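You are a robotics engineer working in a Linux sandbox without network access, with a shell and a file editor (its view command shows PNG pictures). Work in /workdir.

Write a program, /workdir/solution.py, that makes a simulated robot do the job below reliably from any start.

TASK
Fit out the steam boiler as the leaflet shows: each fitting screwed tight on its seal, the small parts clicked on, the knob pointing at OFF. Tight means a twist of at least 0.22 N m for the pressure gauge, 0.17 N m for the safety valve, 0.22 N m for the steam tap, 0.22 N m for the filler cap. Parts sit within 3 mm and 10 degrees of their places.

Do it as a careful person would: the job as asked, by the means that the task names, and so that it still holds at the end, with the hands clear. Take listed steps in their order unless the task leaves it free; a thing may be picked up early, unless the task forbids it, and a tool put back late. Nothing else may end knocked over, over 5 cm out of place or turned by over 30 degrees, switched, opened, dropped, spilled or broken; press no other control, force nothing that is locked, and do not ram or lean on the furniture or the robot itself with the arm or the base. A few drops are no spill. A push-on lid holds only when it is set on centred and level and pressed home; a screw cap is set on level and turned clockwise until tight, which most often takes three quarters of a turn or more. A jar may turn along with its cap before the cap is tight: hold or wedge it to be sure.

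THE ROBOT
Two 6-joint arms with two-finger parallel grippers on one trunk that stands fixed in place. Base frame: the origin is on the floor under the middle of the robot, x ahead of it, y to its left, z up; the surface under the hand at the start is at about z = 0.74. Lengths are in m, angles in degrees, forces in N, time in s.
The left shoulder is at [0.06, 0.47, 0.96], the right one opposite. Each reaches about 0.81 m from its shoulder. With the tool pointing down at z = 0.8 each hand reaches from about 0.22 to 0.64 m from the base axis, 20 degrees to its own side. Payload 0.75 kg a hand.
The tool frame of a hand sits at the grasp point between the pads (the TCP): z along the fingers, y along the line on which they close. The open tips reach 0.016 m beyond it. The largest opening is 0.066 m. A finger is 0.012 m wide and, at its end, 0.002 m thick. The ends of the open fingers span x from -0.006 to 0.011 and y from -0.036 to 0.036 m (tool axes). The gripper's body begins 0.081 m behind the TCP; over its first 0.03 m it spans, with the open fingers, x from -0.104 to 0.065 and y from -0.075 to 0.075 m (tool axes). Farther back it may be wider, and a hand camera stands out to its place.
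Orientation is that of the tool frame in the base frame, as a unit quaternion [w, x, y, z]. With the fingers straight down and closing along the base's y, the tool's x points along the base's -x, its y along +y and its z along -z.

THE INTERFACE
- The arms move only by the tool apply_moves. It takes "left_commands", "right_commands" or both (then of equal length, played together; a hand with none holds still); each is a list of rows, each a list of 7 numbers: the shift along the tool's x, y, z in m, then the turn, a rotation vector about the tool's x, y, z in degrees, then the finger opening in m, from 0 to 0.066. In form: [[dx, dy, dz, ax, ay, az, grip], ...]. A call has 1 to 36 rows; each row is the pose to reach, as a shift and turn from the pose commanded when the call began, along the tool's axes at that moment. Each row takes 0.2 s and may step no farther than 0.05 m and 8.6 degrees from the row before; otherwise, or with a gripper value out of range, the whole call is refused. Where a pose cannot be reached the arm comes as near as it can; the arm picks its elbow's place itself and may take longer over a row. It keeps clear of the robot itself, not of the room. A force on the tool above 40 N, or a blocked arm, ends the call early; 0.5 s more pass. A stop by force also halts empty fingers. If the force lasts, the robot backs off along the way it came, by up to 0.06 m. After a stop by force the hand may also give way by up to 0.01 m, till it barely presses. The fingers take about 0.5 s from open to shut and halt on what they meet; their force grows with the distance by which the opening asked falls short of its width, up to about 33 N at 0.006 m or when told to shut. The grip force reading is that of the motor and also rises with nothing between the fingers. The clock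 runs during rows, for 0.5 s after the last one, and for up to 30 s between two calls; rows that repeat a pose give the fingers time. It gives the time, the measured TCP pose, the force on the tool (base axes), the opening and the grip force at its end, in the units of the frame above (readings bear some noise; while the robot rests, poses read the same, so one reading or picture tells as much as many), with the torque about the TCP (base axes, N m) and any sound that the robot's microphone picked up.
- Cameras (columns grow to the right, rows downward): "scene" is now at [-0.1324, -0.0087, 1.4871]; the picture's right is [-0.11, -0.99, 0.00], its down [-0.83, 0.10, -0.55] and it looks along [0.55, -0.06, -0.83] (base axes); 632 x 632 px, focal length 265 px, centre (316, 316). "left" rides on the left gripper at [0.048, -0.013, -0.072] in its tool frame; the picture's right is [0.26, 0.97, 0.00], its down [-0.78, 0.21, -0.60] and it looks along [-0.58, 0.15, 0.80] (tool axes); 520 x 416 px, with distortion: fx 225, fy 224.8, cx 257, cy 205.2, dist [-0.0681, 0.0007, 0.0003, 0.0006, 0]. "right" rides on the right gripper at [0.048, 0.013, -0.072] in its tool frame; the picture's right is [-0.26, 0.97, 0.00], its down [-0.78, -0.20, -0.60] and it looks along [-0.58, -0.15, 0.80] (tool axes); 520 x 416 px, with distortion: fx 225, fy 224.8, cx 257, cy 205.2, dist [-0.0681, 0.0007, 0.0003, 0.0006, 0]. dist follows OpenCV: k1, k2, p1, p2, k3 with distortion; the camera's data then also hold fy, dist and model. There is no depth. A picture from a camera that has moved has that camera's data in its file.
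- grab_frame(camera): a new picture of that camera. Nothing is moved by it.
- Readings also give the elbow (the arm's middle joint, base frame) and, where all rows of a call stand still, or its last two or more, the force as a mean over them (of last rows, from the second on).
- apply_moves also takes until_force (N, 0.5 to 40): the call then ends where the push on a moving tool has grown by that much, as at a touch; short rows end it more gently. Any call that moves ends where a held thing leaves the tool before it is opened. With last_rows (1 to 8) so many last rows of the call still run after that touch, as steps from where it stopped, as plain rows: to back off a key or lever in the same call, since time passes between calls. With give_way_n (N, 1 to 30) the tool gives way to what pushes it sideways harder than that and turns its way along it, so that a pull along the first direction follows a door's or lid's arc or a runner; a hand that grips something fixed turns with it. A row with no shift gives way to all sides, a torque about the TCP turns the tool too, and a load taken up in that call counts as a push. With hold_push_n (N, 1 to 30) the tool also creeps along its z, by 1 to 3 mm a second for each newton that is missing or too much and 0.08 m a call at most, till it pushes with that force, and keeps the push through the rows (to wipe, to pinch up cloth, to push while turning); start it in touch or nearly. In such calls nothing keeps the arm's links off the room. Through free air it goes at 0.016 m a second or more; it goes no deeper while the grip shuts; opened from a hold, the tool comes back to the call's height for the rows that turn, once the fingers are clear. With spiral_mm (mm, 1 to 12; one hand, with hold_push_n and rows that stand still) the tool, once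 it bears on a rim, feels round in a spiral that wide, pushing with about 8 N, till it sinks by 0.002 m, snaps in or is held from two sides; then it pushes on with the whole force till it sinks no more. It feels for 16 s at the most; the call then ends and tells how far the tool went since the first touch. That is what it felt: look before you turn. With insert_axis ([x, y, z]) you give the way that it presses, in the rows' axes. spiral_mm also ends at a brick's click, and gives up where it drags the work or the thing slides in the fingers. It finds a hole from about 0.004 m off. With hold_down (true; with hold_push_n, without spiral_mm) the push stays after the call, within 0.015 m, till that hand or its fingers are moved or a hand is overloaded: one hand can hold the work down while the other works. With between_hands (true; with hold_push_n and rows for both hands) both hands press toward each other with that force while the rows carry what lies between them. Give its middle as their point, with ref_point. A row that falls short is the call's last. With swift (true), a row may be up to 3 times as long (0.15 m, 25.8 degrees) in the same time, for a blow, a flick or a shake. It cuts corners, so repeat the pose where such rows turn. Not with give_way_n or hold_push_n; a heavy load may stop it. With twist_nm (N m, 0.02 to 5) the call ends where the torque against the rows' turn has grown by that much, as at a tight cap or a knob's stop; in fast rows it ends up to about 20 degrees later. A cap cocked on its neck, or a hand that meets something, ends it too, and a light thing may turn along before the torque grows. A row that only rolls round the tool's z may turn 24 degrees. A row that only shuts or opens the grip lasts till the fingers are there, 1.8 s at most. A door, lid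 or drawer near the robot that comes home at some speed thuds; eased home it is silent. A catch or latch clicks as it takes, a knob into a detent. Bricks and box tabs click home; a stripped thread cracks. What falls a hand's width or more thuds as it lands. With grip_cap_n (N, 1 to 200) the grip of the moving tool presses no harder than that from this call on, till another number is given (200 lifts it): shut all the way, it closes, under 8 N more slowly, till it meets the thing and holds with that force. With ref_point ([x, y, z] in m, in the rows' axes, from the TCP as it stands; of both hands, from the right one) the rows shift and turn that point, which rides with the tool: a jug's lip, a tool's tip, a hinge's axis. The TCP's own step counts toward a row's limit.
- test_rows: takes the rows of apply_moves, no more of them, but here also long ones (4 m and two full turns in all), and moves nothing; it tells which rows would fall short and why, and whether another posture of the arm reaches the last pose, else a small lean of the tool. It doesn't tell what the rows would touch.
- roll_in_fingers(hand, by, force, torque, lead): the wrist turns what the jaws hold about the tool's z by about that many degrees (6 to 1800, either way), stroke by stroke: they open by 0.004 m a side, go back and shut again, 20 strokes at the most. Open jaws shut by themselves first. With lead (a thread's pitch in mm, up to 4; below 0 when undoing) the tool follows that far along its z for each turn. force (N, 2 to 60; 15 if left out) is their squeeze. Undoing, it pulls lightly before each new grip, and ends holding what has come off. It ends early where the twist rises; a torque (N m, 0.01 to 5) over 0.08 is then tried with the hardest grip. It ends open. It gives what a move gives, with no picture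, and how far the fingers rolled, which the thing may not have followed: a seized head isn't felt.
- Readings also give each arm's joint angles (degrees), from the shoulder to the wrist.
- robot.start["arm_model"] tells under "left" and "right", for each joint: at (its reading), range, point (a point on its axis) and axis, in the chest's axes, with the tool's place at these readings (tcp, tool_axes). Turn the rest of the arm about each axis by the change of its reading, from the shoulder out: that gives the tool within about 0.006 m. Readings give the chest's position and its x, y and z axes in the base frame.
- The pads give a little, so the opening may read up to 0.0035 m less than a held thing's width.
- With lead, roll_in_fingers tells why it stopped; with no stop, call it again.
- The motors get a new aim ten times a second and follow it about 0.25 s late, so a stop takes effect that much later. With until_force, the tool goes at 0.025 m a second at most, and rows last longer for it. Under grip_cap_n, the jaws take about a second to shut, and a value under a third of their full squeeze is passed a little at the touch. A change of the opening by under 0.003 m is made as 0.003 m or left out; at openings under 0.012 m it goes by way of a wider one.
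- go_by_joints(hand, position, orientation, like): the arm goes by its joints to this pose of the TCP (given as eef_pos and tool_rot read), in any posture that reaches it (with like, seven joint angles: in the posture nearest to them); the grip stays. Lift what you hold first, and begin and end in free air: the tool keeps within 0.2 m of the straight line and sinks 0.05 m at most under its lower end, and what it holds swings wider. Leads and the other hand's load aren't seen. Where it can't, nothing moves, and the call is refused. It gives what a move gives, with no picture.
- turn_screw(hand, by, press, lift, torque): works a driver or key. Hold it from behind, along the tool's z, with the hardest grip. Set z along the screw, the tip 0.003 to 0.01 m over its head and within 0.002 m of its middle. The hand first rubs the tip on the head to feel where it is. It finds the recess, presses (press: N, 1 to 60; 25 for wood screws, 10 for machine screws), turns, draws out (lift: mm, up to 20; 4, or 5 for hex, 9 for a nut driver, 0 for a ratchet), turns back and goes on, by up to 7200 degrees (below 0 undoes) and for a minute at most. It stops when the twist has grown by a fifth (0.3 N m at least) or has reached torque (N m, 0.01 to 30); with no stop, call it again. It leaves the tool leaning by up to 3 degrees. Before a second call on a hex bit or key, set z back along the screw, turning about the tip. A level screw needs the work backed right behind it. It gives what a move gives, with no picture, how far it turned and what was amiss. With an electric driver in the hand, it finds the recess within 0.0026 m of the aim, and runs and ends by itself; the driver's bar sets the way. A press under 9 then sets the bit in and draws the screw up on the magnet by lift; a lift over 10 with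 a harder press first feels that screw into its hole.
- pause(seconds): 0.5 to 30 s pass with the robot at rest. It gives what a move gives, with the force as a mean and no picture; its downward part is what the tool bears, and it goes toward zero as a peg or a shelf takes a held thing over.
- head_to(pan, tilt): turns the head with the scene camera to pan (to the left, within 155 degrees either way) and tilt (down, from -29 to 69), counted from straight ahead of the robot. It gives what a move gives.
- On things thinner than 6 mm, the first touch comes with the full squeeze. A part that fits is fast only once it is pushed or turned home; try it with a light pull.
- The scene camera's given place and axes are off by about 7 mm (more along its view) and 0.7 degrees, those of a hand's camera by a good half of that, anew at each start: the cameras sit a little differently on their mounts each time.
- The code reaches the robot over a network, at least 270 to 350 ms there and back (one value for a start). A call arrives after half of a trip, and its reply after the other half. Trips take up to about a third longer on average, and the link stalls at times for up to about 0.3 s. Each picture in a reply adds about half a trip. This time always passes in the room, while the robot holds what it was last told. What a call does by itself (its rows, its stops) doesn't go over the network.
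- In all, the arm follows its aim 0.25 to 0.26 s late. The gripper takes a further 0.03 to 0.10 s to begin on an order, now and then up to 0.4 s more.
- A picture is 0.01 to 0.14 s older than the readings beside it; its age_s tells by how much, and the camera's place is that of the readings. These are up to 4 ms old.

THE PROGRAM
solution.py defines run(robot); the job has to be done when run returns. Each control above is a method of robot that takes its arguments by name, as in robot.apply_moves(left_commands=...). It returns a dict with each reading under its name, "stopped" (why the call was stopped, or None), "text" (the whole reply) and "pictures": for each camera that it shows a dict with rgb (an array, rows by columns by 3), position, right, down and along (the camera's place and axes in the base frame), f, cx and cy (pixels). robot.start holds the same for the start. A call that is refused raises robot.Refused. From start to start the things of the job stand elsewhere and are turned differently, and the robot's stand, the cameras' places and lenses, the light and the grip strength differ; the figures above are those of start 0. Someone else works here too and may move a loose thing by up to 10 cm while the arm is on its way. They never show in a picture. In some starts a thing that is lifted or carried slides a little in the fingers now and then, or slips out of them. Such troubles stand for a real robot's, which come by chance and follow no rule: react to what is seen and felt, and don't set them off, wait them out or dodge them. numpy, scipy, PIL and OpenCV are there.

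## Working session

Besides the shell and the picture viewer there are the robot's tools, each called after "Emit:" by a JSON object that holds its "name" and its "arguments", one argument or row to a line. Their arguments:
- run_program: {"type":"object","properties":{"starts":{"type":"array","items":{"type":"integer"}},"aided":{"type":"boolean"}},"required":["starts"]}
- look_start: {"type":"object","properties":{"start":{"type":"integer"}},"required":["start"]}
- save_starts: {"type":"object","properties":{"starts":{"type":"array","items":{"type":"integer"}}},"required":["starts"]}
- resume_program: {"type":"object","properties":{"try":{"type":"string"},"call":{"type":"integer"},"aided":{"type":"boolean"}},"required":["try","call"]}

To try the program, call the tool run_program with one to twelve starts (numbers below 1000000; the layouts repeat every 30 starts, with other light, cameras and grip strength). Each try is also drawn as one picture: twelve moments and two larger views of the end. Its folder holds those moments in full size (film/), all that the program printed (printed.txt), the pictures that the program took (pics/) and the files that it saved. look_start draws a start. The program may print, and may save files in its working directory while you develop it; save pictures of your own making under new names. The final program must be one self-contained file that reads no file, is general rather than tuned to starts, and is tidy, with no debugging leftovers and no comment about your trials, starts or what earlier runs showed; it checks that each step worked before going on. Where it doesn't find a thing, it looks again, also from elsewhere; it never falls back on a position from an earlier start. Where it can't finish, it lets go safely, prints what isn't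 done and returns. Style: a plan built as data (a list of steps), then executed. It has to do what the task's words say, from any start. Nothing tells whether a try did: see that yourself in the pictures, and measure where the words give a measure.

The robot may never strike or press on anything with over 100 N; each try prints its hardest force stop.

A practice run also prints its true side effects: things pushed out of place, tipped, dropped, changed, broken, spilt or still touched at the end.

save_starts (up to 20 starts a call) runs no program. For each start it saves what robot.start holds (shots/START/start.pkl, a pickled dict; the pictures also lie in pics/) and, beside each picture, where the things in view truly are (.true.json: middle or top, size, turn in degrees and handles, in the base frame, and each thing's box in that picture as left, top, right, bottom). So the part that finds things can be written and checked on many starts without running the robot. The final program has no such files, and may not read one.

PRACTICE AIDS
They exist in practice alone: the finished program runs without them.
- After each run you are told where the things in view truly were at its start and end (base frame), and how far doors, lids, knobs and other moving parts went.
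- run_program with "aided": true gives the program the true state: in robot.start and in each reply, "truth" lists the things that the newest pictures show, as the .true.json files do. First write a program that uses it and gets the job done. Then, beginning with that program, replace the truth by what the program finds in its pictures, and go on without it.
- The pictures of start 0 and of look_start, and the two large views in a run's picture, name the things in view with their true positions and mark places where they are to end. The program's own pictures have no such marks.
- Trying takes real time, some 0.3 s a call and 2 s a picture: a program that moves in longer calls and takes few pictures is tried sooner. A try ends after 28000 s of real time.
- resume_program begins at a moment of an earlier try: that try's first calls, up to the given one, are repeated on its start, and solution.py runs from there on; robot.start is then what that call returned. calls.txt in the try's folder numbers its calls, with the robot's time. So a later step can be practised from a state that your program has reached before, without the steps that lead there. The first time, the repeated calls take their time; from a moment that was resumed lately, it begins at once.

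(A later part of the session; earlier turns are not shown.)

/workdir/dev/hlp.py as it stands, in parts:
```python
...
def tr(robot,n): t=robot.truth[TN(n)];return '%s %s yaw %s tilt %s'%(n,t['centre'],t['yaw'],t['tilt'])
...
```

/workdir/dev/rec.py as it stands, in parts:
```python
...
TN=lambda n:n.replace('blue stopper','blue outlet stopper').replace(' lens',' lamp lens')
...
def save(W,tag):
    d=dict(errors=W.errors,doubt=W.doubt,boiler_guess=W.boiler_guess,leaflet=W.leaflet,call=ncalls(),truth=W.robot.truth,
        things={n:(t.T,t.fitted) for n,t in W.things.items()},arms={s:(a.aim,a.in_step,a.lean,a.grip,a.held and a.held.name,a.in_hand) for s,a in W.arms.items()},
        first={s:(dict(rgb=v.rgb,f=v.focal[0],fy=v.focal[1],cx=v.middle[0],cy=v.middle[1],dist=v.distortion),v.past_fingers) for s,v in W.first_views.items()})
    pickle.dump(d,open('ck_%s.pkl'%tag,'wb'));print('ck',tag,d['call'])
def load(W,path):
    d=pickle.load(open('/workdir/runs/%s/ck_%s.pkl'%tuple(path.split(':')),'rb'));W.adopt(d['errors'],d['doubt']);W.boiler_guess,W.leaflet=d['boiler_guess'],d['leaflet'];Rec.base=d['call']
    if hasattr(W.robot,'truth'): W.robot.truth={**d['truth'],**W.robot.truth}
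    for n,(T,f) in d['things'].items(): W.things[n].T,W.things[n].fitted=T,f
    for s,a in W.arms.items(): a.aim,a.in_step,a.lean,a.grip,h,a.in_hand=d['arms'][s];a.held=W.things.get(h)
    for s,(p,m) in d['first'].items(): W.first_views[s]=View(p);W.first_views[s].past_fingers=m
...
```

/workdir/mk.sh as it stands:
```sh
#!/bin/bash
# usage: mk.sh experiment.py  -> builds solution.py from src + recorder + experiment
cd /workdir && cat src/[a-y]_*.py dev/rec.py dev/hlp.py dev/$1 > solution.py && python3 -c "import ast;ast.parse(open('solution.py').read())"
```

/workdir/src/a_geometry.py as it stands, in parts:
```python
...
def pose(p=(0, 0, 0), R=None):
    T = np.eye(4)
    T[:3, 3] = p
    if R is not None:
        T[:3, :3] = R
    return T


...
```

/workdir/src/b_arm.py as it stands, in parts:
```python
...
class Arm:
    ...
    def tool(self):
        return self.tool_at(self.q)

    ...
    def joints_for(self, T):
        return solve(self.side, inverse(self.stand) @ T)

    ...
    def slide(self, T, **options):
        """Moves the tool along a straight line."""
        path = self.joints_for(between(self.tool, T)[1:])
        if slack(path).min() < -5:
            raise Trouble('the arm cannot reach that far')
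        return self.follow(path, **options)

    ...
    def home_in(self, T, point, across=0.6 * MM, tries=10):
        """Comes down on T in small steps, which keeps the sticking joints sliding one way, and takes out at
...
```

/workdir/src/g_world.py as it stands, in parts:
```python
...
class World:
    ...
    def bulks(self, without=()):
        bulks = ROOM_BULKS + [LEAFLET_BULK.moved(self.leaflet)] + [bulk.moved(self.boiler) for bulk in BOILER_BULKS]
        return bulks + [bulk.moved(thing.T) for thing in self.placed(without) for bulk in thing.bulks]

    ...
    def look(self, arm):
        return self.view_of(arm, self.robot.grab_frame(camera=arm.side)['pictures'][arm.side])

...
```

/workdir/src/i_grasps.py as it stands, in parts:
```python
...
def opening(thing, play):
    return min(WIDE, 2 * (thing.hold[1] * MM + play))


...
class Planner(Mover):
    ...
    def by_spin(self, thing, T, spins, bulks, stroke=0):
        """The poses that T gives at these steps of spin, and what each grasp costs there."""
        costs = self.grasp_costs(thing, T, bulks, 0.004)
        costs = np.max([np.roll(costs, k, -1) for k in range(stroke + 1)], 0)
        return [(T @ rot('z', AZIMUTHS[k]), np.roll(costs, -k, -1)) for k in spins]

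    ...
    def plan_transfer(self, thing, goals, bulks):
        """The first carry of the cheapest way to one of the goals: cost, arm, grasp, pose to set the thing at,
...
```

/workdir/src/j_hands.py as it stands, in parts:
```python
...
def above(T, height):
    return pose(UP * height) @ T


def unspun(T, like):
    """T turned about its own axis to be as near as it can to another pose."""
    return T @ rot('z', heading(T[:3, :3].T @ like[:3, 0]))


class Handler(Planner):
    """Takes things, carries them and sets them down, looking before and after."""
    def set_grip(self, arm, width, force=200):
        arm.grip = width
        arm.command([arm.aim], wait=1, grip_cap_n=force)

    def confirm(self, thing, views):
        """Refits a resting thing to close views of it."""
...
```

```bash
cd /workdir && cat dev/rec.py dev/hlp.py dev/e12.py dev/e13.py dev/show.py dev/mont.py dev/sub.py dev/e6.py; ls runs; ls runs/032*; cat runs/032*/printed.txt
```

```text
import pickle, time, traceback
np.set_printoptions(precision=2, suppress=True, linewidth=200)
LOG=[]
class Rec:
    def __init__(s,r): s._r=r;s.start=r.start;s.Refused=r.Refused;s.last=r.start;s.truth={};LOG.append(('start',{},s._strip(r.start)))
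    def _strip(s,o):
        d={k:v for k,v in o.items() if k!='pictures'}
        t=o.get('truth') or []
        if isinstance(t,dict): t=t.get('things',[])
        for a in t: s.truth[a['name']]=a
        if 'time' in o: s.time=o['time']
        d['pictures']={c:{k:v for k,v in p.items() if k!='rgb'} for c,p in o.get('pictures',{}).items()};return d
    def __getattr__(s,n):
        def f(**k):
            o=getattr(s._r,n)(**k);LOG.append((n,k,s._strip(o)));s.last=o
            if o.get('stopped') or 'out of reach' in o['text']: print('!!',n,o.get('time'),o.get('stopped'),extra(o))
            return o
        return f
def extra(o): return [l for l in o['text'].split('\n') if not l.startswith(('left_','right_','chest','head pan','time','left joints allow','right joints allow'))]
def note(tag,**k): LOG.append(('note:'+tag,k,{}))
_command=Arm.command
def command(s,aims,*a,**k):
    b=(s.aim.copy(),s.read.copy());r=_command(s,aims,*a,**k);note('servo',h=s.side,aim0=b[0],read0=b[1],aims=np.array(aims),aim=s.aim.copy(),read=s.read.copy(),ok=r,held=s.held is not None,free=getattr(s,'free',True));return r
Arm.command=command
def run(robot):
    try: main(Rec(robot))
    except Exception: print(traceback.format_exc()[-1500:])
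    finally: pickle.dump(LOG,open('log.pkl','wb'))
TN=lambda n:n.replace('blue stopper','blue outlet stopper').replace(' lens',' lamp lens')
def ncalls(): return sum(1 for n,_,_ in LOG if not n.startswith('note') and n!='start')+Rec.base
Rec.base=0
def save(W,tag):
    d=dict(errors=W.errors,doubt=W.doubt,boiler_guess=W.boiler_guess,leaflet=W.leaflet,call=ncalls(),truth=W.robot.truth,
        things={n:(t.T,t.fitted) for n,t in W.things.items()},arms={s:(a.aim,a.in_step,a.lean,a.grip,a.held and a.held.name,a.in_hand) for s,a in W.arms.items()},
        first={s:(dict(rgb=v.rgb,f=v.focal[0],fy=v.focal[1],cx=v.middle[0],cy=v.middle[1],dist=v.distortion),v.past_fingers) for s,v in W.first_views.items()})
    pickle.dump(d,open('ck_%s.pkl'%tag,'wb'));print('ck',tag,d['call'])
def load(W,path):
    d=pickle.load(open('/workdir/runs/%s/ck_%s.pkl'%tuple(path.split(':')),'rb'));W.adopt(d['errors'],d['doubt']);W.boiler_guess,W.leaflet=d['boiler_guess'],d['leaflet'];Rec.base=d['call']
    if hasattr(W.robot,'truth'): W.robot.truth={**d['truth'],**W.robot.truth}
    for n,(T,f) in d['things'].items(): W.things[n].T,W.things[n].fitted=T,f
    for s,a in W.arms.items(): a.aim,a.in_step,a.lean,a.grip,h,a.in_hand=d['arms'][s];a.held=W.things.get(h)
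    for s,(p,m) in d['first'].items(): W.first_views[s]=View(p);W.first_views[s].past_fingers=m
NREP=[0]
def _report(W,kind,th,T,views,outs):
    v=views[-1];o=outs[-1];NREP[0]+=1
    note('fit',kind=kind,name=th and th.name,T=T,agree=agreement(outs),k=NREP[0],errors=W.errors,boiler=W.boiler,q=W.arms[v.side].q,side=v.side,in_hand=W.arms[v.side].in_hand)
    if th is None: s='%s'%(T[:6]*[1e3,1e3,1e3,1,1,1]).round(1)
    else:
        old=th.T if kind=='confirm' else W.arms[v.side].tool@W.arms[v.side].in_hand
        g=gap(T@pose(th.middle),old@pose(th.middle));t=W.robot.truth.get(TN(th.name),{})
        s='%s d=%s tilt %.1f (%s)'%(th.name,(g*[1e3,1e3,1e3,1,1,1]).round(1),angle_between(T[:3,2],UP),t.get('tilt'))
    if VERBOSE: print(' #%d %s %.2f %s'%(NREP[0],kind,agreement(outs),s))
    if th is not None and o.count and VERBOSE:
        uv=v.project(o.points);a,b=uv.min(0),uv.max(0);m=(a+b)/2;k=150/(max((b-a).max(),30)*.8)
        im=cv2.warpAffine(v.rgb[:,:,::-1].copy(),np.array([[k,0,150-k*m[0]],[0,k,150-k*m[1]]]),(300,300),flags=cv2.INTER_CUBIC)
        for p,g in zip(uv,o.weight*(np.abs(o.offset)<.8)): cv2.circle(im,tuple(((p-m)*k+150).round().astype(int)),1,(255,255,0) if g>.25 else (255,0,255),-1)
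        im=np.ascontiguousarray(im[::-1,::-1]);cv2.putText(im,'%d %s %.2f'%(NREP[0],kind,agreement(outs)),(3,14),0,.5,(255,255,255),1);cv2.imwrite('fit%03d.jpg'%NREP[0],im)
VERBOSE=True
World.report=_report
def st(arm,tag): print(' ',tag,'t%.0f w %.1f g %.1f F'%(arm.robot.time,arm.width*1e3,arm.squeeze),arm.force.round(0),[l for l in extra(arm.reply) if l.strip()][:3])
def goals_for(W,th,site,z,stroke=0):
    seat=shift(*np.array(SITES[site])*MM,z*MM)
    return W.by_spin(th,W.boiler@seat,range(24),W.bulks([th]),stroke)
def fetch(W,th,site,z,stroke=0):
    for _ in range(3):
        t=time.process_time();cost,arm,grasp,place,final=W.plan_transfer(th,goals_for(W,th,site,z,stroke),W.bulks([th]))
        print(th.name,'cost %.1f'%cost,arm.side,'final',final,'tilts %.0f %.0f'%(angle_between((th.T@grasp)[:3,2],-UP),angle_between((place@grasp)[:3,2],-UP)),'cpu %.1f'%(time.process_time()-t))
        W.take(arm,th,grasp);st(arm,'taken')
        if final: return arm,inverse(W.boiler)@place
        W.set_down(arm,place)
def tr(robot,n): t=robot.truth[TN(n)];return '%s %s yaw %s tilt %s'%(n,t['centre'],t['yaw'],t['tilt'])
def raw(arm,rows,**k):
    r=arm.robot.apply_moves(**{arm.side+'_commands':rows},**k);arm.take_reading(r);print('  raw',{a:np.round(b,2).tolist() for a,b in k.items()},'t%.0f'%r['time'],(arm.tool[:3,3]*1e3).round(1),'w %.1f'%(arm.width*1e3),arm.force.round(0),[l for l in extra(r) if l.strip()][:3]);return r
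def top_look(W,arm,p,d=0.11):
    best=None
    for az in range(0,360,10):
        for tl in (0,8,16):
          for a2 in range(0,360 if tl else 1,45):
            C=pose(p)@rot('z',a2)@rot('y',tl)@rot('z',az)@rot('x',180)@shift(z=-d);T=C@inverse(arm.mount);q=arm.joints_for(T)
            s=min(slack(q),8)-tl*3
            if slack(q)>0 and (best is None or s>best[0]) and clearance(T,hand_balls(WIDE),W.bulks())[0]>.008: best=(s,q,tl)
    print('top look tilt',best[2]);arm.grip=WIDE;W.go(arm,best[1]);return W.look(arm)
def raw_up(arm,h=.04,g=None):
    up=arm.tool[:3,:3].T@UP;raw(arm,[list(up*h*k/4)+[0,0,0,arm.width if g is None else g] for k in (1,2,3,4)]);arm.in_step=False
def last_fit(run,kind,k=-1):
    return [kw for n,kw,o in pickle.load(open('/workdir/runs/%s/log.pkl'%run,'rb')) if n=='note:fit' and kw['kind']==kind][k]
def offset(W,arm,site):
    global VERBOSE
    keep,VERBOSE=VERBOSE,False
    v=W.look(arm);W.check_hand(arm,v);B=W.boiler_seen(v,site);X=inverse(B@shift(*np.array(SITES[site])*MM))@arm.tool@arm.in_hand;VERBOSE=keep
    print('   rel',(X[:3,3]*1e3).round(1),'axis',np.degrees(X[:2,2]).round(1),'tool',(arm.tool[:3,3]*1e3).round(1),tr(W.robot,arm.held.name));return X
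def main(robot):
    global VERBOSE
    VERBOSE=False
    W=Handler(robot);load(W,'013_start0:survey')
    for n,site,entry in (('green seal','STEAM',23),('blue seal','GAUGE',23),('black seal','WATER',31)):
        th=W.things[n];arm,seat=fetch(W,th,site,13)
        seated=W.line_up(arm,site,seat,(entry+1)*MM);X=offset(W,arm,site);save(W,n[:-5]);down=(arm.tool[:3,:3].T@-UP).tolist()
        for f in (1,3,6,10,15):
            arm.take_reading(robot.apply_moves(**{arm.side+'_commands':[[0]*7]*8},hold_push_n=f,insert_axis=down));print(f,end='');X=offset(W,arm,site)
            if X[2,3]<.012: break
        th.T=arm.tool@arm.in_hand;arm.held=None;arm.grip=opening(th,.005)
        raw(arm,[[0,0,0,0,0,0,arm.grip]]*3);raw_up(arm,.07,arm.grip);W.look(arm);print(tr(robot,n))
def main(robot):
    global VERBOSE
    VERBOSE=False
    W=Handler(robot);load(W,'013_start0:survey');arm=W.arms['left']
    for n,w in (('black seal',48.3),('green seal',27.9)):
        th=W.things[n];g=W.by_spin(th,above(th.T,.05),[0],[]);cost,arm,grasp,place,final=W.plan_transfer(th,g,W.bulks([th]))
        planned, views = th.T, []
        arm.grip = opening(th, 0.007);W.go(arm, arm.joints_for(above(planned @ grasp, HOVER)))
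        for height in (0.016, 0.008):
            views.append(W.look(arm));W.confirm(th, views);target = unspun(th.T, planned) @ grasp;W.slide(arm, above(target, height), 0.1)
        arm.home_in(target, PINCH, 0.8 * MM);W.look(arm);W.set_grip(arm,w*MM);W.look(arm);T=arm.tool;st(arm,'gripped')
        ok=arm.slide(above(T,.05),pace=.12);W.look(arm);st(arm,tr(robot,n))
        if not ok: arm.in_step=False;continue
        ok=arm.slide(above(T,.15),pace=.9) and arm.slide(pose([-.1,0,.15])@T,pace=.9) and arm.slide(above(T,.05),pace=.9);W.look(arm);st(arm,tr(robot,n))
        for k in (3,6):
            W.set_grip(arm,(w-k)*MM);W.look(arm);st(arm,tr(robot,n))
        arm.slide(pose([-.12,0.1,.05])@T);arm.slide(pose([-.12,0.1,-.012])@T);W.set_grip(arm,WIDE);arm.slide(pose([-.12,0.1,.05])@T);print(tr(robot,n))
from lib import *
run=sys.argv[1];LOG=getlog(run);a=int(sys.argv[2]);b=int(sys.argv[3]) if len(sys.argv)>3 else 10**6;k=int(os.environ.get('BASE',0));names=os.environ.get('TH','').split(',')
for n,kw,o in LOG:
    if n.startswith('note') or n=='start': continue
    k+=1
    if not a<=k<=b: continue
    h='left' if 'left_commands' in kw or kw.get('hand')=='left' or kw.get('camera')=='left' else 'right';rows=kw.get(h+'_commands',[])
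    s='%d %s %s t%.1f '%(k,n[:5],h[0],o.get('time',0))
    if rows: s+='rows %d last %s %s '%(len(rows),(np.array(rows[-1])*[1e3,1e3,1e3,1,1,1,1e3]).round(1),{x:y for x,y in kw.items() if 'commands' not in x})
    if h+'_eef_pos' in o: s+='p %s w %.1f g %.1f F %s M %s '%((np.array(o[h+'_eef_pos'])*1e3).round(1),o[h+'_gripper_width']*1e3,o[h+'_grasp_force'],np.round(o[h+'_contact_force']),np.round(o[h+'_ft_torque'],2))
    s+=' '.join(l for l in o['text'].split('\n') if l.strip() and not l.startswith(('left_','right_','chest','head pan','time','left joints','right joints','picture')) and n!='grab_frame')
    t=things_of(o.get('truth'))
    for x in names:
        if x in t: s+=' |%s %s yaw %s tilt %s'%(x[:6],t[x]['centre'],t[x]['yaw'],t[x]['tilt'])
    print(s[:420])
import sys,cv2,numpy as np
# usage: mont.py out scale cols rot files...
out=sys.argv[1];sc=float(sys.argv[2]);cols=int(sys.argv[3]);rot=int(sys.argv[4]);ims=[]
for f in sys.argv[5:]:
    crop=None
    if '@' in f: f,c=f.split('@');crop=[int(x) for x in c.split(',')]
    im=cv2.imread(f)
    if crop: im=im[crop[1]:crop[3],crop[0]:crop[2]]
    if rot: im=im[::-1,::-1]
    im=cv2.resize(im,None,fx=sc,fy=sc,interpolation=cv2.INTER_CUBIC if sc>=1 else cv2.INTER_AREA)
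    cv2.putText(im,f.split('/')[-1][:-4],(2,12),0,0.45,(0,255,255),1)
    ims.append(im)
H=max(i.shape[0] for i in ims);W=max(i.shape[1] for i in ims)
rows=-(-len(ims)//cols)
M=np.zeros((rows*H,cols*W,3),np.uint8)
for k,i in enumerate(ims): M[k//cols*H:k//cols*H+i.shape[0],k%cols*W:k%cols*W+i.shape[1]]=i
cv2.imwrite(out,M)
def sub(f,a,b,n=1):
    f='/workdir/src/'+[x for x in __import__('os').listdir('/workdir/src') if x.startswith(f+'_')][0] if len(f)==1 else f
    s=open(f).read();assert a in s,(f,a);assert n==0 or s.count(a)==n,(f,a,s.count(a));open(f,'w').write(s.replace(a,b))
def align_truth(W,tr):
    P=[(apply(th.T,th.shape.centre),np.array(tr[k]['centre'])) for n,th in W.things.items() for k in [n.replace('blue stopper','blue outlet stopper').replace(' lens',' lamp lens')] if th.T is not None and k in tr and n!='steam tap']
    a,b=np.array(P).transpose(1,0,2);k=norm(a-b,axis=1)<0.025
    for i in range(2):
        A,B=a[k,:2]-a[k,:2].mean(0),b[k,:2]-b[k,:2].mean(0);ang=np.degrees(np.arctan2((B[:,0]*A[:,1]-B[:,1]*A[:,0]).sum(),(A*B).sum()))
        E=shift(*a[k,:2].mean(0))@rot('z',ang)@shift(*-b[k,:2].mean(0));k=norm(apply(E,b)-a,axis=1)<0.007
    return E
def report(W,tr):
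    E=align_truth(W,tr);out=[];err=[]
    for n,th in W.things.items():
        t=tr.get(n.replace('blue stopper','blue outlet stopper').replace(' lens',' lamp lens'))
        if th.T is None or t is None: out.append((n,'none' if th.T is None else 'notruth',t is not None,round(float(th.merit),2)));continue
        e=(apply(th.T,th.shape.centre)-apply(E,np.array(t['centre'])))*1e3;dt=angle_between(th.T[:3,2],UP)-t['tilt'];err.append(e)
        if norm(e)>(9 if 'tap' in n or 'board' in n else 4) or abs(dt)>10 or th.merit<0.55: out.append((n,e.round().tolist(),round(dt),round(float(th.merit),2)))
    print('med',np.median(np.abs(err),0).round(1),out)
def main(robot):
    W=Mover(robot);t=time.process_time()
    try: W.survey()
    finally: pickle.dump(robot.truth,open('truth.pkl','wb'))
    print('sim %.0f cpu %.0f views %d'%(robot.time,time.process_time()-t,len(W.views)),end=' ');report(W,robot.truth)
002_start1
004_start0
005_start0
006_start0
007_start0
008_start0
009_start0
009_start1
009_start2
009_start3
010_start0
010_start1
011_start0
012_start0
012_start1
012_start10
012_start11
012_start2
012_start3
012_start4
012_start5
012_start6
012_start7
012_start8
012_start9
013_start0
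014_start0
015_start0
016_start0
017_start0
018_start0
019_start0
020_start0
021_start0
022_start0
023_start0
024_start0
025_start0
026_start0
027_start0
028_start0
029_start0
030_start0
031_start0
032_start0
calls.txt
film
film.png
log.pkl
pics
printed.txt
solution.py
  gripped t154 w 50.0 g 7.1 F [-8.  4.  3.] []
!! apply_moves 157.3 stopped in row 8 (left hand): the held thing left the tool; the commanded pose is now the measured one ['stopped in row 8 (left hand): the held thing left the tool; the commanded pose is now the measured one']
  black seal [0.487, 0.282, 0.77] yaw -118.0 tilt 0 t157 w 48.3 g 1.1 F [ 7. -3.  0.] ['stopped in row 8 (left hand): the held thing left the tool; the commanded pose is now the measured one']
  gripped t173 w 29.4 g 8.9 F [ 7. -2.  7.] []
!! apply_moves 176.1 stopped in row 8 (left hand): the held thing left the tool; the commanded pose is now the measured one ['stopped in row 8 (left hand): the held thing left the tool; the commanded pose is now the measured one']
  green seal [0.519, 0.345, 0.764] yaw -130.0 tilt 0 t176 w 27.6 g 0.1 F [ 5. -0.  1.] ['stopped in row 8 (left hand): the held thing left the tool; the commanded pose is now the measured one']
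```

```bash
cd /workdir && ls runs/032_start0/pics | tr '\n' ' '; cd dev; TH="black seal,green seal" BASE=52 python3 show.py 032_start0 53 200 | cut -c1-330 | grep -v "^[0-9]* grab" | tail -32
```

```text
071_right.json 071_right.png 075_left.json 075_left.png 077_left.json 077_left.png 084_left.json 084_left.png 086_left.json 086_left.png 088_left.json 088_left.png 092_left.json 092_left.png 094_left.json 094_left.png 100_left.json 100_left.png 102_left.json 102_left.png 104_left.json 104_left.png 53 apply r t138.7 rows 13 last [ 228.1 -158.4 -260.3   42.4   11.2  -64.1   66. ] {} p [ 303.5 -416.8 1062.7] w 66.1 g 0.1 F [11.  1.  4.] M [ 0.16 -0.41 -0.03]  |black  [0.487, 0.282, 0.764] yaw -118.0 tilt 0 |green  [0.52, 0.344, 0.764] yaw -118.0 tilt 0
54 apply l t142.6 rows 15 last [-202.   -93.7  260.     0.4    0.7   93.7   65.6] {} p [486.2 278.2 816.5] w 66.1 g 0.1 F [ 3. -1.  5.] M [ 0.18  0.36 -0.04]  |black  [0.487, 0.282, 0.764] yaw -118.0 tilt 0 |green  [0.52, 0.344, 0.764] yaw -118.0 tilt 0
56 apply l t145.5 rows 7 last [ 1.1 -0.5 25.8  0.1  0.1 -0.2 65.6] {} p [486.4 277.8 789.4] w 66.1 g 0.0 F [ 4. -2.  6.] M [ 0.22  0.36 -0.05]  |black  [0.487, 0.282, 0.764] yaw -118.0 tilt 0 |green  [0.52, 0.344, 0.764] yaw -118.0 tilt 0
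58 apply l t147.3 rows 2 last [ 0.9 -0.4  7.4  0.1  0.1 -0.9 65.6] {} p [485.  278.6 782.6] w 66.1 g 0.1 F [ 2. -0.  4.] M [ 0.17  0.4  -0.04]  |black  [0.487, 0.282, 0.764] yaw -118.0 tilt 0 |green  [0.52, 0.344, 0.764] yaw -118.0 tilt 0
59 apply l t148.4 rows 1 last [ 0.1  0.7  3.5 -0.  -0.   0.1 65.6] {} p [485.1 278.4 779. ] w 66.1 g 0.0 F [ 2. -1.  5.] M [ 0.17  0.36 -0.02]  |black  [0.487, 0.282, 0.764] yaw -118.0 tilt 0 |green  [0.52, 0.344, 0.764] yaw -118.0 tilt 0
60 apply l t149.6 rows 1 last [ 0.3  0.6  3.4 -0.  -0.   0.1 65.6] {} p [484.1 279.1 774.2] w 66.1 g 0.2 F [-6.  3.  5.] M [ 0.22  0.38 -0.1 ]  |black  [0.487, 0.282, 0.764] yaw -118.0 tilt 0 |green  [0.52, 0.344, 0.764] yaw -118.0 tilt 0
61 apply l t150.8 rows 1 last [-0.1  1.4  0.3 -0.2 -0.1  0.1 65.6] {} p [485.2 278.5 773.6] w 66.1 g 0.1 F [-3.  2.  4.] M [0.13 0.41 0.02]  |black  [0.487, 0.282, 0.764] yaw -118.0 tilt 0 |green  [0.52, 0.344, 0.764] yaw -118.0 tilt 0
62 apply l t151.9 rows 1 last [ 0.1  0.7  0.  -0.1 -0.   0.1 65.6] {} p [486.4 277.9 773.5] w 66.1 g 0.0 F [ 2. -0.  4.] M [ 0.23  0.35 -0.07]  |black  [0.487, 0.282, 0.764] yaw -118.0 tilt 0 |green  [0.52, 0.344, 0.764] yaw -118.0 tilt 0
64 apply l t153.9 rows 2 last [ 0.   0.   0.   0.  -0.  -0.  48.3] {'grip_cap_n': 200} p [486.5 278.1 773.5] w 50.0 g 7.1 F [-8.  4.  3.] M [-0.21 -0.34  0.06]  |black  [0.488, 0.282, 0.764] yaw -118.0 tilt 0 |green  [0.52, 0.344, 0.764] yaw -118.0 tilt 0
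66 apply l t157.3 rows 14 last [ -4.8   7.6 -69.5  -2.1  -0.6   0.4  48.3] {} p [485.3 278.6 787.6] w 48.3 g 1.1 F [ 7. -3.  0.] M [ 0.18  0.39 -0.03] stopped in row 8 (left hand): the held thing left the tool; the commanded pose is now the measured one |black  [0.487, 0.282, 0.771] yaw -118.0 tilt 0 |green  [0.519, 0.344, 0.764
68 go_by l t159.1 p [485.  278.8 787.6] w 47.9 g 0.2 F [-4.  2. -3.] M [-0.15 -0.38  0.01]  |black  [0.487, 0.282, 0.764] yaw -120.0 tilt 0 |green  [0.519, 0.344, 0.764] yaw -118.0 tilt 0
69 apply l t161.6 rows 8 last [ 68.4  20.7 -39.7  -2.    0.9  48.6  44.1] {} p [515.2 342.  813.5] w 44.1 g 0.0 F [-3. -0. -9.] M [-0.1  -0.43  0.01]  |black  [0.487, 0.282, 0.764] yaw -120.0 tilt 0 |green  [0.519, 0.344, 0.764] yaw -118.0 tilt 0
71 apply l t165.3 rows 11 last [-6.2 -9.1 44.   1.6 -1.4 -0.1 44.1] {} p [516.9 342.7 791.7] w 44.1 g 0.2 F [ 4. -1.  6.] M [ 0.15  0.43 -0.03]  |black  [0.487, 0.282, 0.764] yaw -120.0 tilt 0 |green  [0.519, 0.344, 0.764] yaw -118.0 tilt 0
73 apply l t167.4 rows 3 last [-1.  -1.2 10.2  0.3 -0.2 -0.5 44.1] {} p [515.4 343.1 781.7] w 44.1 g 0.1 F [ 4. -1.  5.] M [ 0.1   0.44 -0.07]  |black  [0.487, 0.282, 0.764] yaw -120.0 tilt 0 |green  [0.519, 0.344, 0.764] yaw -118.0 tilt 0
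74 apply l t168.4 rows 1 last [ 0.1  0.1  3.5 -0.   0.  -0.  44.1] {} p [515.7 343.  778.2] w 44.1 g 0.0 F [ 4. -0.  6.] M [ 0.1   0.39 -0.05]  |black  [0.487, 0.282, 0.764] yaw -120.0 tilt 0 |green  [0.519, 0.344, 0.764] yaw -118.0 tilt 0
75 apply l t169.5 rows 1 last [-0.  -0.1  3.2 -0.   0.  -0.  44.1] {} p [515.9 342.9 775.2] w 44.1 g 0.0 F [ 5. -0.  7.] M [ 0.14  0.42 -0.02]  |black  [0.487, 0.282, 0.764] yaw -120.0 tilt 0 |green  [0.519, 0.344, 0.764] yaw -118.0 tilt 0
76 apply l t170.6 rows 1 last [-0.1 -0.1  1.2  0.   0.  -0.  44.1] {} p [515.7 342.9 773.2] w 44.1 g 0.1 F [ 4. -0.  6.] M [ 0.15  0.4  -0.04]  |black  [0.487, 0.282, 0.764] yaw -120.0 tilt 0 |green  [0.519, 0.344, 0.764] yaw -118.0 tilt 0
78 apply l t172.6 rows 2 last [ 0.   0.   0.   0.  -0.   0.  27.9] {'grip_cap_n': 200} p [515.8 342.9 772.9] w 29.4 g 8.9 F [ 7. -2.  7.] M [0.16 0.46 0.03]  |black  [0.487, 0.282, 0.764] yaw -120.0 tilt 0 |green  [0.519, 0.344, 0.764] yaw -118.0 tilt 0
80 apply l t176.1 rows 15 last [  4.4   8.2 -69.9  -1.8   1.5   0.4  27.9] {} p [513.4 343.9 786.7] w 27.6 g 0.1 F [ 5. -0.  1.] M [ 0.05  0.46 -0.02] stopped in row 8 (left hand): the held thing left the tool; the commanded pose is now the measured one |black  [0.486, 0.283, 0.764] yaw -120.0 tilt 0 |green  [0.519, 0.345, 0.764
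```

View /workdir/start0/pics/000_scene.png

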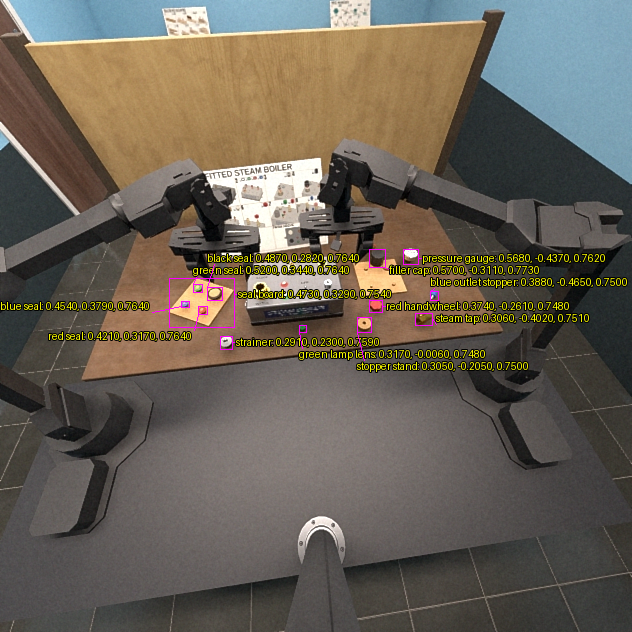

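```bash
cd /workdir/dev && python3 mont.py /tmp/m.png 1.3 3 1 $(for k in 084 086 088 100 102 104; do echo ../runs/032_start0/pics/${k}_left.png@80,60,440,340; done)
```

```text
(no output)
```

View /tmp/m.png

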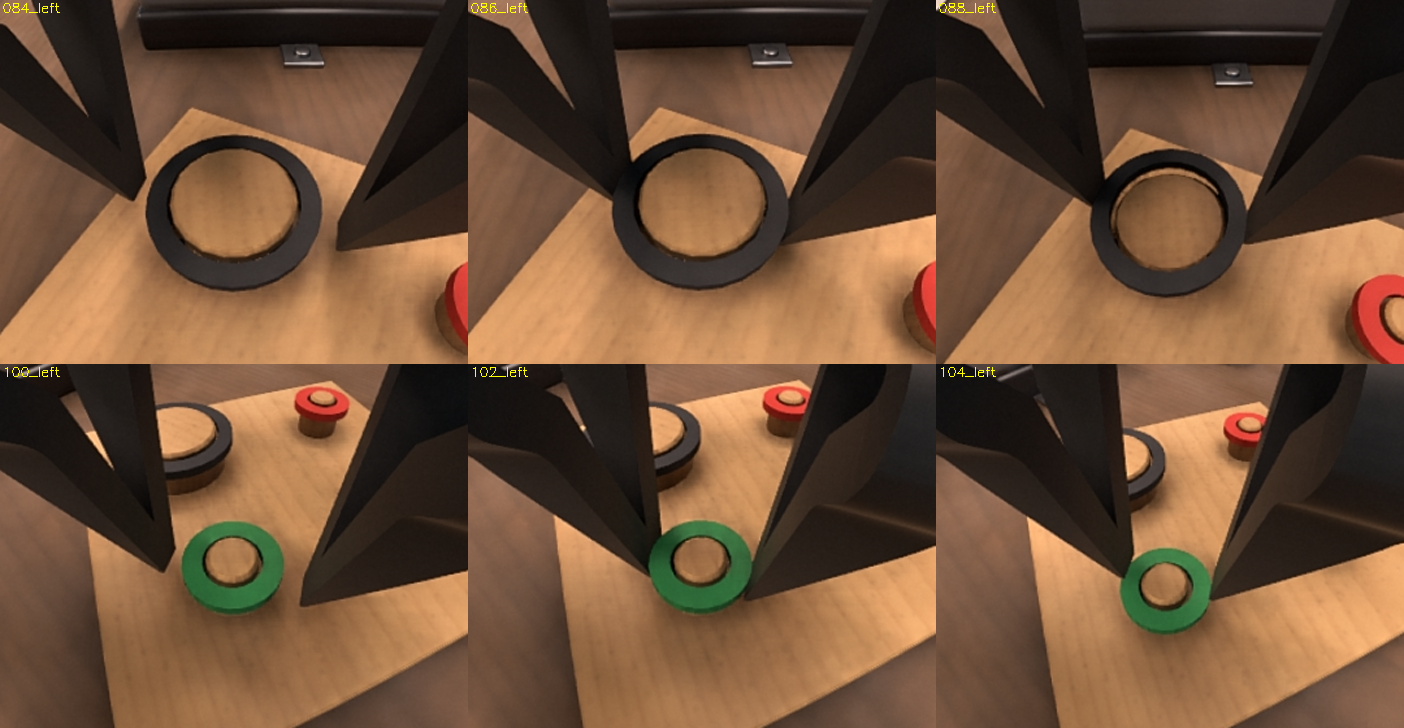

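```bash
cd /workdir && cat >> dev/hlp.py <<'E'
def approach(W,th,deeper=0):
    g=W.by_spin(th,above(th.T,.05),[0],[]);cost,arm,grasp,place,final=W.plan_transfer(th,g,W.bulks([th]))
    planned, views = th.T, []
    arm.grip = opening(th, 0.007);W.go(arm, arm.joints_for(above(planned @ grasp, HOVER)))
    for height in (0.016, 0.008):
        views.append(W.look(arm));W.confirm(th, views);target = above(unspun(th.T, planned) @ grasp,-deeper);W.slide(arm, above(target, height), 0.1)
    arm.home_in(target, PINCH, 0.8 * MM);return arm
def zz(arm,n,z0): t=arm.robot.truth[TN(n)];print('   up %.1f w %.1f g %.1f ring %s tilt %s'%((arm.tool[2,3]-z0)*1e3,arm.width*1e3,arm.squeeze,t['centre'],t['tilt']))
E
cat > dev/e13.py <<'E'
def main(robot):
    global VERBOSE
    VERBOSE=False
    W=Handler(robot);load(W,'013_start0:survey')
    for n,cap in (('black seal',2),('green seal',2)):
        th=W.things[n];arm=approach(W,th,.003);save(W,n[:5]);W.set_grip(arm,0,cap);T=arm.tool;z0=T[2,3];zz(arm,n,z0)
        for h in (3,5,7,9,11,14,20,40):
            ok=arm.slide(above(T,h*MM),pace=.12);zz(arm,n,z0)
            if h in (9,40): W.look(arm)
            if not ok: break
        if not ok: arm.grip=WIDE;arm.slide(above(T,.05));continue
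        ok=arm.slide(above(T,.15),pace=.9) and arm.slide(pose([-.1,0,.15])@T,pace=.9) and arm.slide(above(T,.05),pace=.9);W.look(arm);zz(arm,n,z0)
        arm.slide(pose([-.12,0.1,.05])@T);arm.slide(pose([-.12,0.1,-.009])@T);W.set_grip(arm,WIDE);arm.slide(pose([-.12,0.1,.05])@T);print(tr(robot,n))
E
./mk.sh e13.py
```

```text
(no output)
```

Emit:
{"name": "resume_program", "arguments": {
  "try": "013_start0",
  "call": 52,
  "aided": true
}}

```text
start 0: the program ran to its end; ended at 183 s after 33 calls; force stops 0; side effects: none; picture: runs/033_start0/film.png
truly, at the start (base frame, m): blue seal middle [0.454, 0.379, 0.764], turned -118.0 degrees; red seal middle [0.421, 0.317, 0.764], turned -118.0 degrees; green seal middle [0.52, 0.344, 0.764], turned -118.0 degrees; black seal middle [0.487, 0.282, 0.764], turned -118.0 degrees; strainer middle [0.291, 0.23, 0.759], turned 105.0 degrees; pressure gauge middle [0.568, -0.437, 0.762], turned 49.0 degrees; safety valve middle [0.642, -0.297, 0.753], turned 118.0 degrees; steam tap middle [0.306, -0.402, 0.751], turned 27.0 degrees; filler cap middle [0.57, -0.311, 0.773], turned 96.0 degrees; red handwheel middle [0.374, -0.261, 0.748], turned -95.0 degrees; green lamp lens middle [0.317, -0.006, 0.748], turned -40.0 degrees; heat knob middle [0.69, -0.181, 0.75], turned -176.0 degrees; blue outlet stopper middle [0.388, -0.465, 0.75], turned -123.0 degrees; stopper stand middle [0.305, -0.205, 0.75], turned -90.0 degrees; seal board middle [0.473, 0.329, 0.754], turned -118.0 degrees
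truly, at the end (base frame, m): blue seal middle [0.45, 0.367, 0.764], turned -116.0 degrees; red seal middle [0.418, 0.304, 0.764], turned -125.0 degrees; green seal middle [0.516, 0.334, 0.764], turned -119.0 degrees; black seal middle [0.367, 0.381, 0.742], turned -121.0 degrees; strainer middle [0.291, 0.23, 0.759], turned 105.0 degrees; pressure gauge middle [0.568, -0.437, 0.762], turned 49.0 degrees; safety valve middle [0.642, -0.297, 0.753], turned 118.0 degrees; steam tap middle [0.306, -0.402, 0.751], turned 27.0 degrees; filler cap middle [0.57, -0.311, 0.773], turned 96.0 degrees; red handwheel middle [0.374, -0.261, 0.748], turned -95.0 degrees; red lamp lens middle [0.598, 0.043, 0.748], turned 179.0 degrees; green lamp lens middle [0.317, -0.006, 0.748], turned -40.0 degrees; heat knob middle [0.69, -0.181, 0.75], turned -176.0 degrees; blue outlet stopper middle [0.388, -0.465, 0.75], turned -123.0 degrees; seal board middle [0.469, 0.317, 0.754], turned -117.0 degrees; leaflet middle [0.787, 0.07, 0.873], turned -85.0 degrees
ck black 64
   up 0.0 w 48.3 g 4.5 ring [0.487, 0.282, 0.764] tilt 0
   up 0.7 w 48.3 g 4.1 ring [0.487, 0.282, 0.765] tilt 0
   up 7.4 w 43.4 g 7.0 ring [0.489, 0.282, 0.77] tilt 0
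   up 7.4 w 43.7 g 4.1 ring [0.488, 0.281, 0.77] tilt 0
   up 7.5 w 43.4 g 3.6 ring [0.488, 0.281, 0.77] tilt 0
   up 10.2 w 43.4 g 3.2 ring [0.488, 0.281, 0.773] tilt 0
   up 14.4 w 43.4 g 4.4 ring [0.487, 0.281, 0.777] tilt 0
   up 17.9 w 43.4 g 4.2 ring [0.485, 0.283, 0.781] tilt 1
   up 40.7 w 43.4 g 3.5 ring [0.487, 0.281, 0.803] tilt 0
   up 50.3 w 28.3 g 2.0 ring [0.485, 0.278, 0.813] tilt 1
black seal [0.367, 0.381, 0.742] yaw -121.0 tilt 0
Traceback (most recent call last):
  File "solution.py", line 1501, in run
    try: main(Rec(robot))
         ~~~~^^^^^^^^^^^^
  File "solution.py", line 1580, in main
    th=W.things[n];arm=approach(W,th,.003);save(W,n[:5]);W.set_grip(arm,0,cap);T=arm.tool;z0=T[2,3];zz(arm,n,z0)
                       ~~~~~~~~^^^^^^^^^^^
  File "solution.py", line 1572, in approach
    views.append(W.look(arm));W.confirm(th, views);target = above(unspun(th.T, planned) @ grasp,-deeper);W.slide(arm, above(target, height), 0.1)
                              ~~~~~~~~~^^^^^^^^^^^
  File "solution.py", line 1398, in confirm
    raise Trouble(f'the {thing.name} is not where it was')
<run_path>.Trouble: the green seal is not where it was
```

```bash
cd /workdir/dev && ls ../runs/033_start0/pics/*left.png | tr '\n' ' ' ; python3 mont.py /tmp/m.png 1.1 3 1 $(ls ../runs/033_start0/pics/*left.png | tail -5 | sed 's/$/@50,40,470,380/'); TH="black seal" BASE=52 python3 show.py 033_start0 64 85 | cut -c1-250 | grep -v "^[0-9]* grab"
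```

```text
../runs/033_start0/pics/075_left.png ../runs/033_start0/pics/077_left.png ../runs/033_start0/pics/092_left.png ../runs/033_start0/pics/097_left.png ../runs/033_start0/pics/102_left.png ../runs/033_start0/pics/109_left.png 64 apply l t153.8 rows 1 last [-0.2  1.   0.  -0.2 -0.   0.  65.6] {} p [486.1 278.8 767.7] w 66.1 g 0.0 F [-10.   5.   5.] M [ 0.22  0.37 -0.03]  |black  [0.487, 0.282, 0.764] yaw -118.0 tilt 0
65 apply l t156.3 rows 2 last [ 0.  0.  0.  0.  0. -0.  0.] {'grip_cap_n': 2} p [486.1 278.5 767.7] w 48.3 g 4.5 F [-8.  3.  4.] M [ 0.2   0.38 -0.04]  |black  [0.487, 0.282, 0.764] yaw -118.0 tilt 0
66 apply l t157.9 rows 4 last [ -1.5   4.3 -17.7  -1.3  -0.3   0.1   0. ] {} p [485.4 278.6 768.4] w 48.3 g 4.1 F [ 4. -1. -8.] M [ 0.07 -0.06  0.01]  |black  [0.487, 0.282, 0.765] yaw -118.0 tilt 0
67 apply l t159.7 rows 2 last [-0.5  1.3 -5.5 -0.7 -0.   0.   0. ] {} p [487.8 278.3 775.1] w 43.4 g 7.0 F [ 2. -1. -8.] M [ 0.01 -0.31 -0.01]  |black  [0.489, 0.282, 0.77] yaw -119.0 tilt 0
68 apply l t160.8 rows 1 last [-0.5 -2.4  0.6  0.6 -0.  -0.2  0. ] {} p [486.8 278.2 775.1] w 43.7 g 4.1 F [ 2. -0. -8.] M [-0.1  -0.53 -0.03]  |black  [0.488, 0.281, 0.77] yaw -119.0 tilt 0
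69 apply l t161.8 rows 1 last [-0.2 -0.8 -1.8  0.1 -0.2 -0.4  0. ] {} p [486.6 278.  775.2] w 43.4 g 3.6 F [16. -6. -9.] M [ 0.05 -0.11 -0.14]  |black  [0.488, 0.281, 0.77] yaw -119.0 tilt 0
71 apply l t163.5 rows 1 last [ 0.3 -0.7 -3.4 -0.1  0.1  0.   0. ] {} p [486.5 278.1 777.9] w 43.4 g 3.2 F [ 16.  -7. -11.] M [-0.1  -0.45 -0.07]  |black  [0.488, 0.281, 0.773] yaw -119.0 tilt 0
72 apply l t164.5 rows 1 last [-0.   0.2 -4.2  0.1  0.1  0.1  0. ] {} p [486.1 278.3 782.1] w 43.4 g 4.4 F [ 15.  -5. -10.] M [-0.06 -0.4  -0.07]  |black  [0.487, 0.281, 0.777] yaw -119.0 tilt 0
73 apply l t165.8 rows 2 last [-0.8  2.5 -7.3 -0.2  0.   0.1  0. ] {} p [484.2 279.4 785.5] w 43.4 g 4.2 F [ -2.   1. -10.] M [-0.22 -0.37  0.  ]  |black  [0.485, 0.283, 0.781] yaw -119.0 tilt 1
74 apply l t167.7 rows 5 last [ -2.2   2.8 -22.8  -0.7  -0.5   0.2   0. ] {} p [485.8 277.6 808.4] w 43.4 g 3.5 F [ -2.   1. -10.] M [-0.11 -0.44 -0.05]  |black  [0.487, 0.281, 0.803] yaw -119.0 tilt 0
76 apply l t170.4 rows 3 last [  -4.5   -0.1 -108.1    0.2   -0.2    1.     0. ] {} p [483.  276.1 921.5] w 30.8 g 1.8 F [-2. -0. -8.] M [-0.07 -0.36  0.02]  |black  [0.485, 0.28, 0.917] yaw -121.0 tilt 1
77 apply l t171.8 rows 3 last [ -24.  -101.1    9.6    1.6   -0.    -1.1    0. ] {} p [384.9 278.  916.9] w 28.3 g 2.7 F [15. -7. -0.] M [ 0.23  0.29 -0.08]  |black  [0.387, 0.283, 0.912] yaw -122.0 tilt 0
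78 apply l t173.5 rows 4 last [ 30.2  99.2 106.7   0.2   0.8   0.1   0. ] {} p [482.7 274.9 817.9] w 28.3 g 2.0 F [-14.   6.   3.] M [0.08 0.46 0.08]  |black  [0.484, 0.278, 0.814] yaw -122.0 tilt 1
80 apply l t175.9 rows 5 last [  71.8 -141.3   -9.1   -0.7    0.6   -0.6    0. ] {} p [365.4 377.1 814.8] w 28.3 g 3.3 F [13. -5. -5.] M [0.03 0.4  0.06]  |black  [0.367, 0.381, 0.811] yaw -122.0 tilt 1
81 apply l t177.2 rows 2 last [ 4.  -6.7 66.1  1.4  0.5 -0.6  0. ] {} p [365.5 378.8 758. ] w 28.3 g 3.0 F [ 4. -1.  5.] M [0.05 0.36 0.03]  |black  [0.366, 0.381, 0.754] yaw -121.0 tilt 1
82 apply l t178.6 rows 2 last [ 0.  0.  0.  0. -0.  0. 66.] {'grip_cap_n': 200} p [367.5 378.3 756.8] w 65.1 g 0.1 F [ 8. -3.  8.] M [0.16 0.72 0.02]  |black  [0.367, 0.381, 0.742] yaw -121.0 tilt 0
83 apply l t180.0 rows 2 last [ -3.4   6.4 -69.7  -1.1  -0.5   0.7  66. ] {} p [361.5 379.7 815.3] w 66.1 g 0.1 F [ -2.   1. -11.] M [-0.07 -0.42 -0.02]  |black  [0.367, 0.381, 0.742] yaw -121.0 tilt 0
84 apply l t182.6 rows 8 last [ -3.1 154.   13.5   0.1  -0.8  48.7  44.1] {} p [515.6 342.4 816.5] w 44.1 g 0.1 F [-16.   4.   2.] M [-0.08 -0.39  0.06]  |black  [0.367, 0.381, 0.742] yaw -121.0 tilt 0
```

View /tmp/m.png

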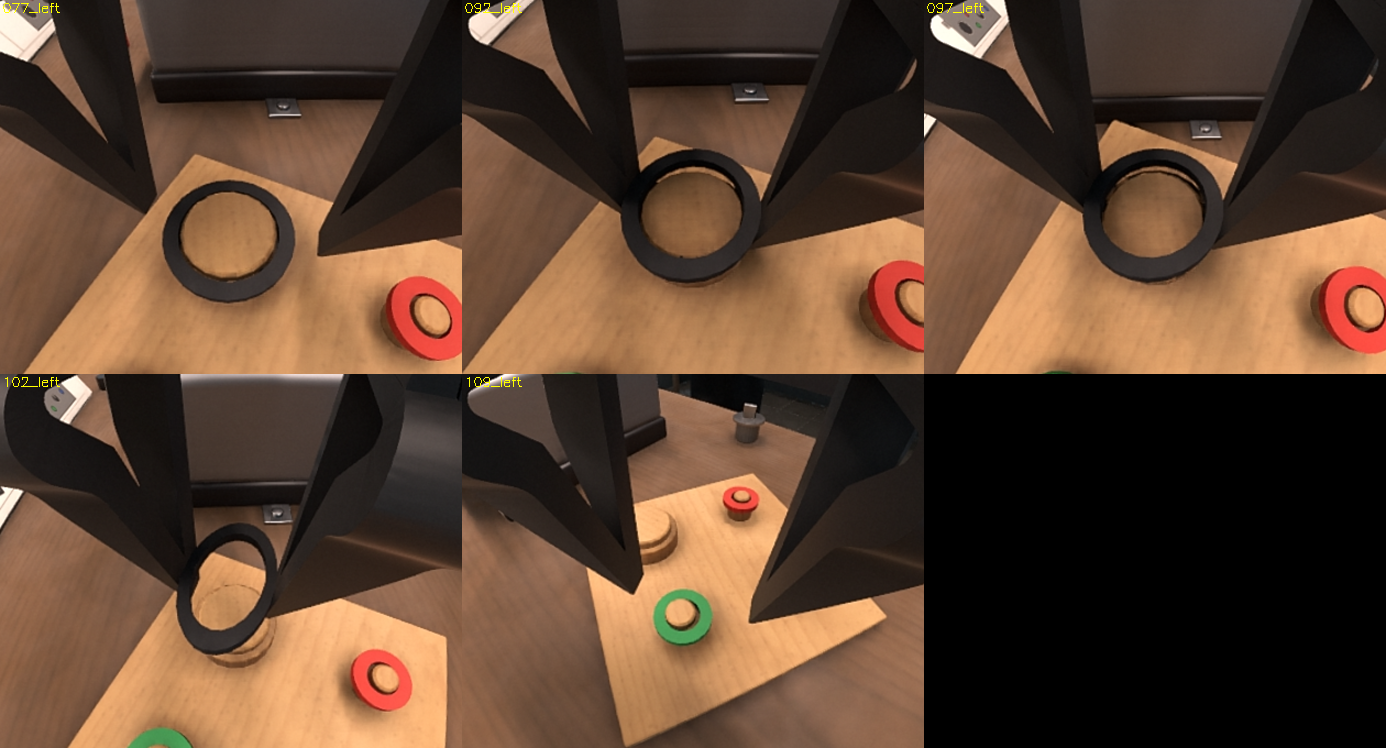

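```bash
cd /workdir/dev && TH="seal board,red seal" BASE=52 python3 show.py 033_start0 64 84 | sed 's/rows.*} p/p/; s/F \[.*\]  |seal/|seal/' | cut -c1-200 | grep -v "^[0-9]* grab"; cat ../runs/033_start0/calls.txt | tail -25 | cut -c1-150
```

```text
64 apply l t153.8 p [486.1 278.8 767.7] w 66.1 g 0.0 |seal b [0.473, 0.329, 0.754] yaw -118.0 tilt 0 |red se [0.421, 0.317, 0.764] yaw -118.0 tilt 0
65 apply l t156.3 p [486.1 278.5 767.7] w 48.3 g 4.5 |seal b [0.473, 0.329, 0.754] yaw -118.0 tilt 0 |red se [0.421, 0.317, 0.764] yaw -118.0 tilt 0
66 apply l t157.9 p [485.4 278.6 768.4] w 48.3 g 4.1 |seal b [0.473, 0.329, 0.754] yaw -118.0 tilt 0 |red se [0.421, 0.317, 0.764] yaw -118.0 tilt 0
67 apply l t159.7 p [487.8 278.3 775.1] w 43.4 g 7.0 |seal b [0.474, 0.329, 0.754] yaw -117.0 tilt 0 |red se [0.422, 0.316, 0.764] yaw -117.0 tilt 0
68 apply l t160.8 p [486.8 278.2 775.1] w 43.7 g 4.1 |seal b [0.473, 0.329, 0.754] yaw -117.0 tilt 0 |red se [0.421, 0.316, 0.764] yaw -117.0 tilt 0
69 apply l t161.8 p [486.6 278.  775.2] w 43.4 g 3.6 |seal b [0.473, 0.329, 0.754] yaw -117.0 tilt 0 |red se [0.421, 0.316, 0.764] yaw -117.0 tilt 0
71 apply l t163.5 p [486.5 278.1 777.9] w 43.4 g 3.2 |seal b [0.473, 0.328, 0.756] yaw -117.0 tilt 1 |red se [0.421, 0.316, 0.766] yaw -117.0 tilt 1
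72 apply l t164.5 p [486.1 278.3 782.1] w 43.4 g 4.4 |seal b [0.472, 0.328, 0.759] yaw -117.0 tilt 3 |red se [0.421, 0.316, 0.769] yaw -117.0 tilt 3
73 apply l t165.8 p [484.2 279.4 785.5] w 43.4 g 4.2 |seal b [0.47, 0.33, 0.761] yaw -117.0 tilt 4 |red se [0.419, 0.318, 0.773] yaw -117.0 tilt 4
74 apply l t167.7 p [485.8 277.6 808.4] w 43.4 g 3.5 |seal b [0.471, 0.326, 0.776] yaw -117.0 tilt 13 |red se [0.42, 0.315, 0.79] yaw -117.0 tilt 13
76 apply l t170.4 p [483.  276.1 921.5] w 30.8 g 1.8 |seal b [0.468, 0.317, 0.754] yaw -117.0 tilt 0 |red se [0.418, 0.304, 0.764] yaw -125.0 tilt 0
77 apply l t171.8 p [384.9 278.  916.9] w 28.3 g 2.7 |seal b [0.468, 0.317, 0.754] yaw -117.0 tilt 0 |red se [0.418, 0.304, 0.764] yaw -125.0 tilt 0
78 apply l t173.5 p [482.7 274.9 817.9] w 28.3 g 2.0 |seal b [0.468, 0.317, 0.754] yaw -117.0 tilt 0 |red se [0.418, 0.304, 0.764] yaw -125.0 tilt 0
80 apply l t175.9 p [365.4 377.1 814.8] w 28.3 g 3.3 |seal b [0.468, 0.317, 0.754] yaw -117.0 tilt 0 |red se [0.418, 0.304, 0.764] yaw -125.0 tilt 0
81 apply l t177.2 p [365.5 378.8 758. ] w 28.3 g 3.0 |seal b [0.468, 0.317, 0.754] yaw -117.0 tilt 0 |red se [0.418, 0.304, 0.764] yaw -125.0 tilt 0
82 apply l t178.6 p [367.5 378.3 756.8] w 65.1 g 0.1 |seal b [0.469, 0.317, 0.754] yaw -117.0 tilt 0 |red se [0.418, 0.304, 0.764] yaw -125.0 tilt 0
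83 apply l t180.0 p [361.5 379.7 815.3] w 66.1 g 0.1 |seal b [0.469, 0.317, 0.754] yaw -117.0 tilt 0 |red se [0.418, 0.304, 0.764] yaw -125.0 tilt 0
84 apply l t182.6 p [515.6 342.4 816.5] w 44.1 g 0.1 |seal b [0.469, 0.317, 0.754] yaw -117.0 tilt 0 |red se [0.418, 0.304, 0.764] yaw -125.0 tilt 0
61 150.7 s apply_moves
62 151.7 s apply_moves
63 152.8 s apply_moves
64 153.8 s apply_moves
65 156.3 s apply_moves
66 157.9 s apply_moves
67 159.7 s apply_moves
68 160.8 s apply_moves
69 161.8 s apply_moves
70 162.2 s grab_frame
71 163.5 s apply_moves
72 164.5 s apply_moves
73 165.8 s apply_moves
74 167.7 s apply_moves
75 168.0 s grab_frame
76 170.4 s apply_moves
77 171.8 s apply_moves
78 173.5 s apply_moves
79 173.9 s grab_frame
80 175.9 s apply_moves
81 177.2 s apply_moves
82 178.6 s apply_moves
83 180.0 s apply_moves
84 182.6 s apply_moves
85 183.0 s grab_frame
```

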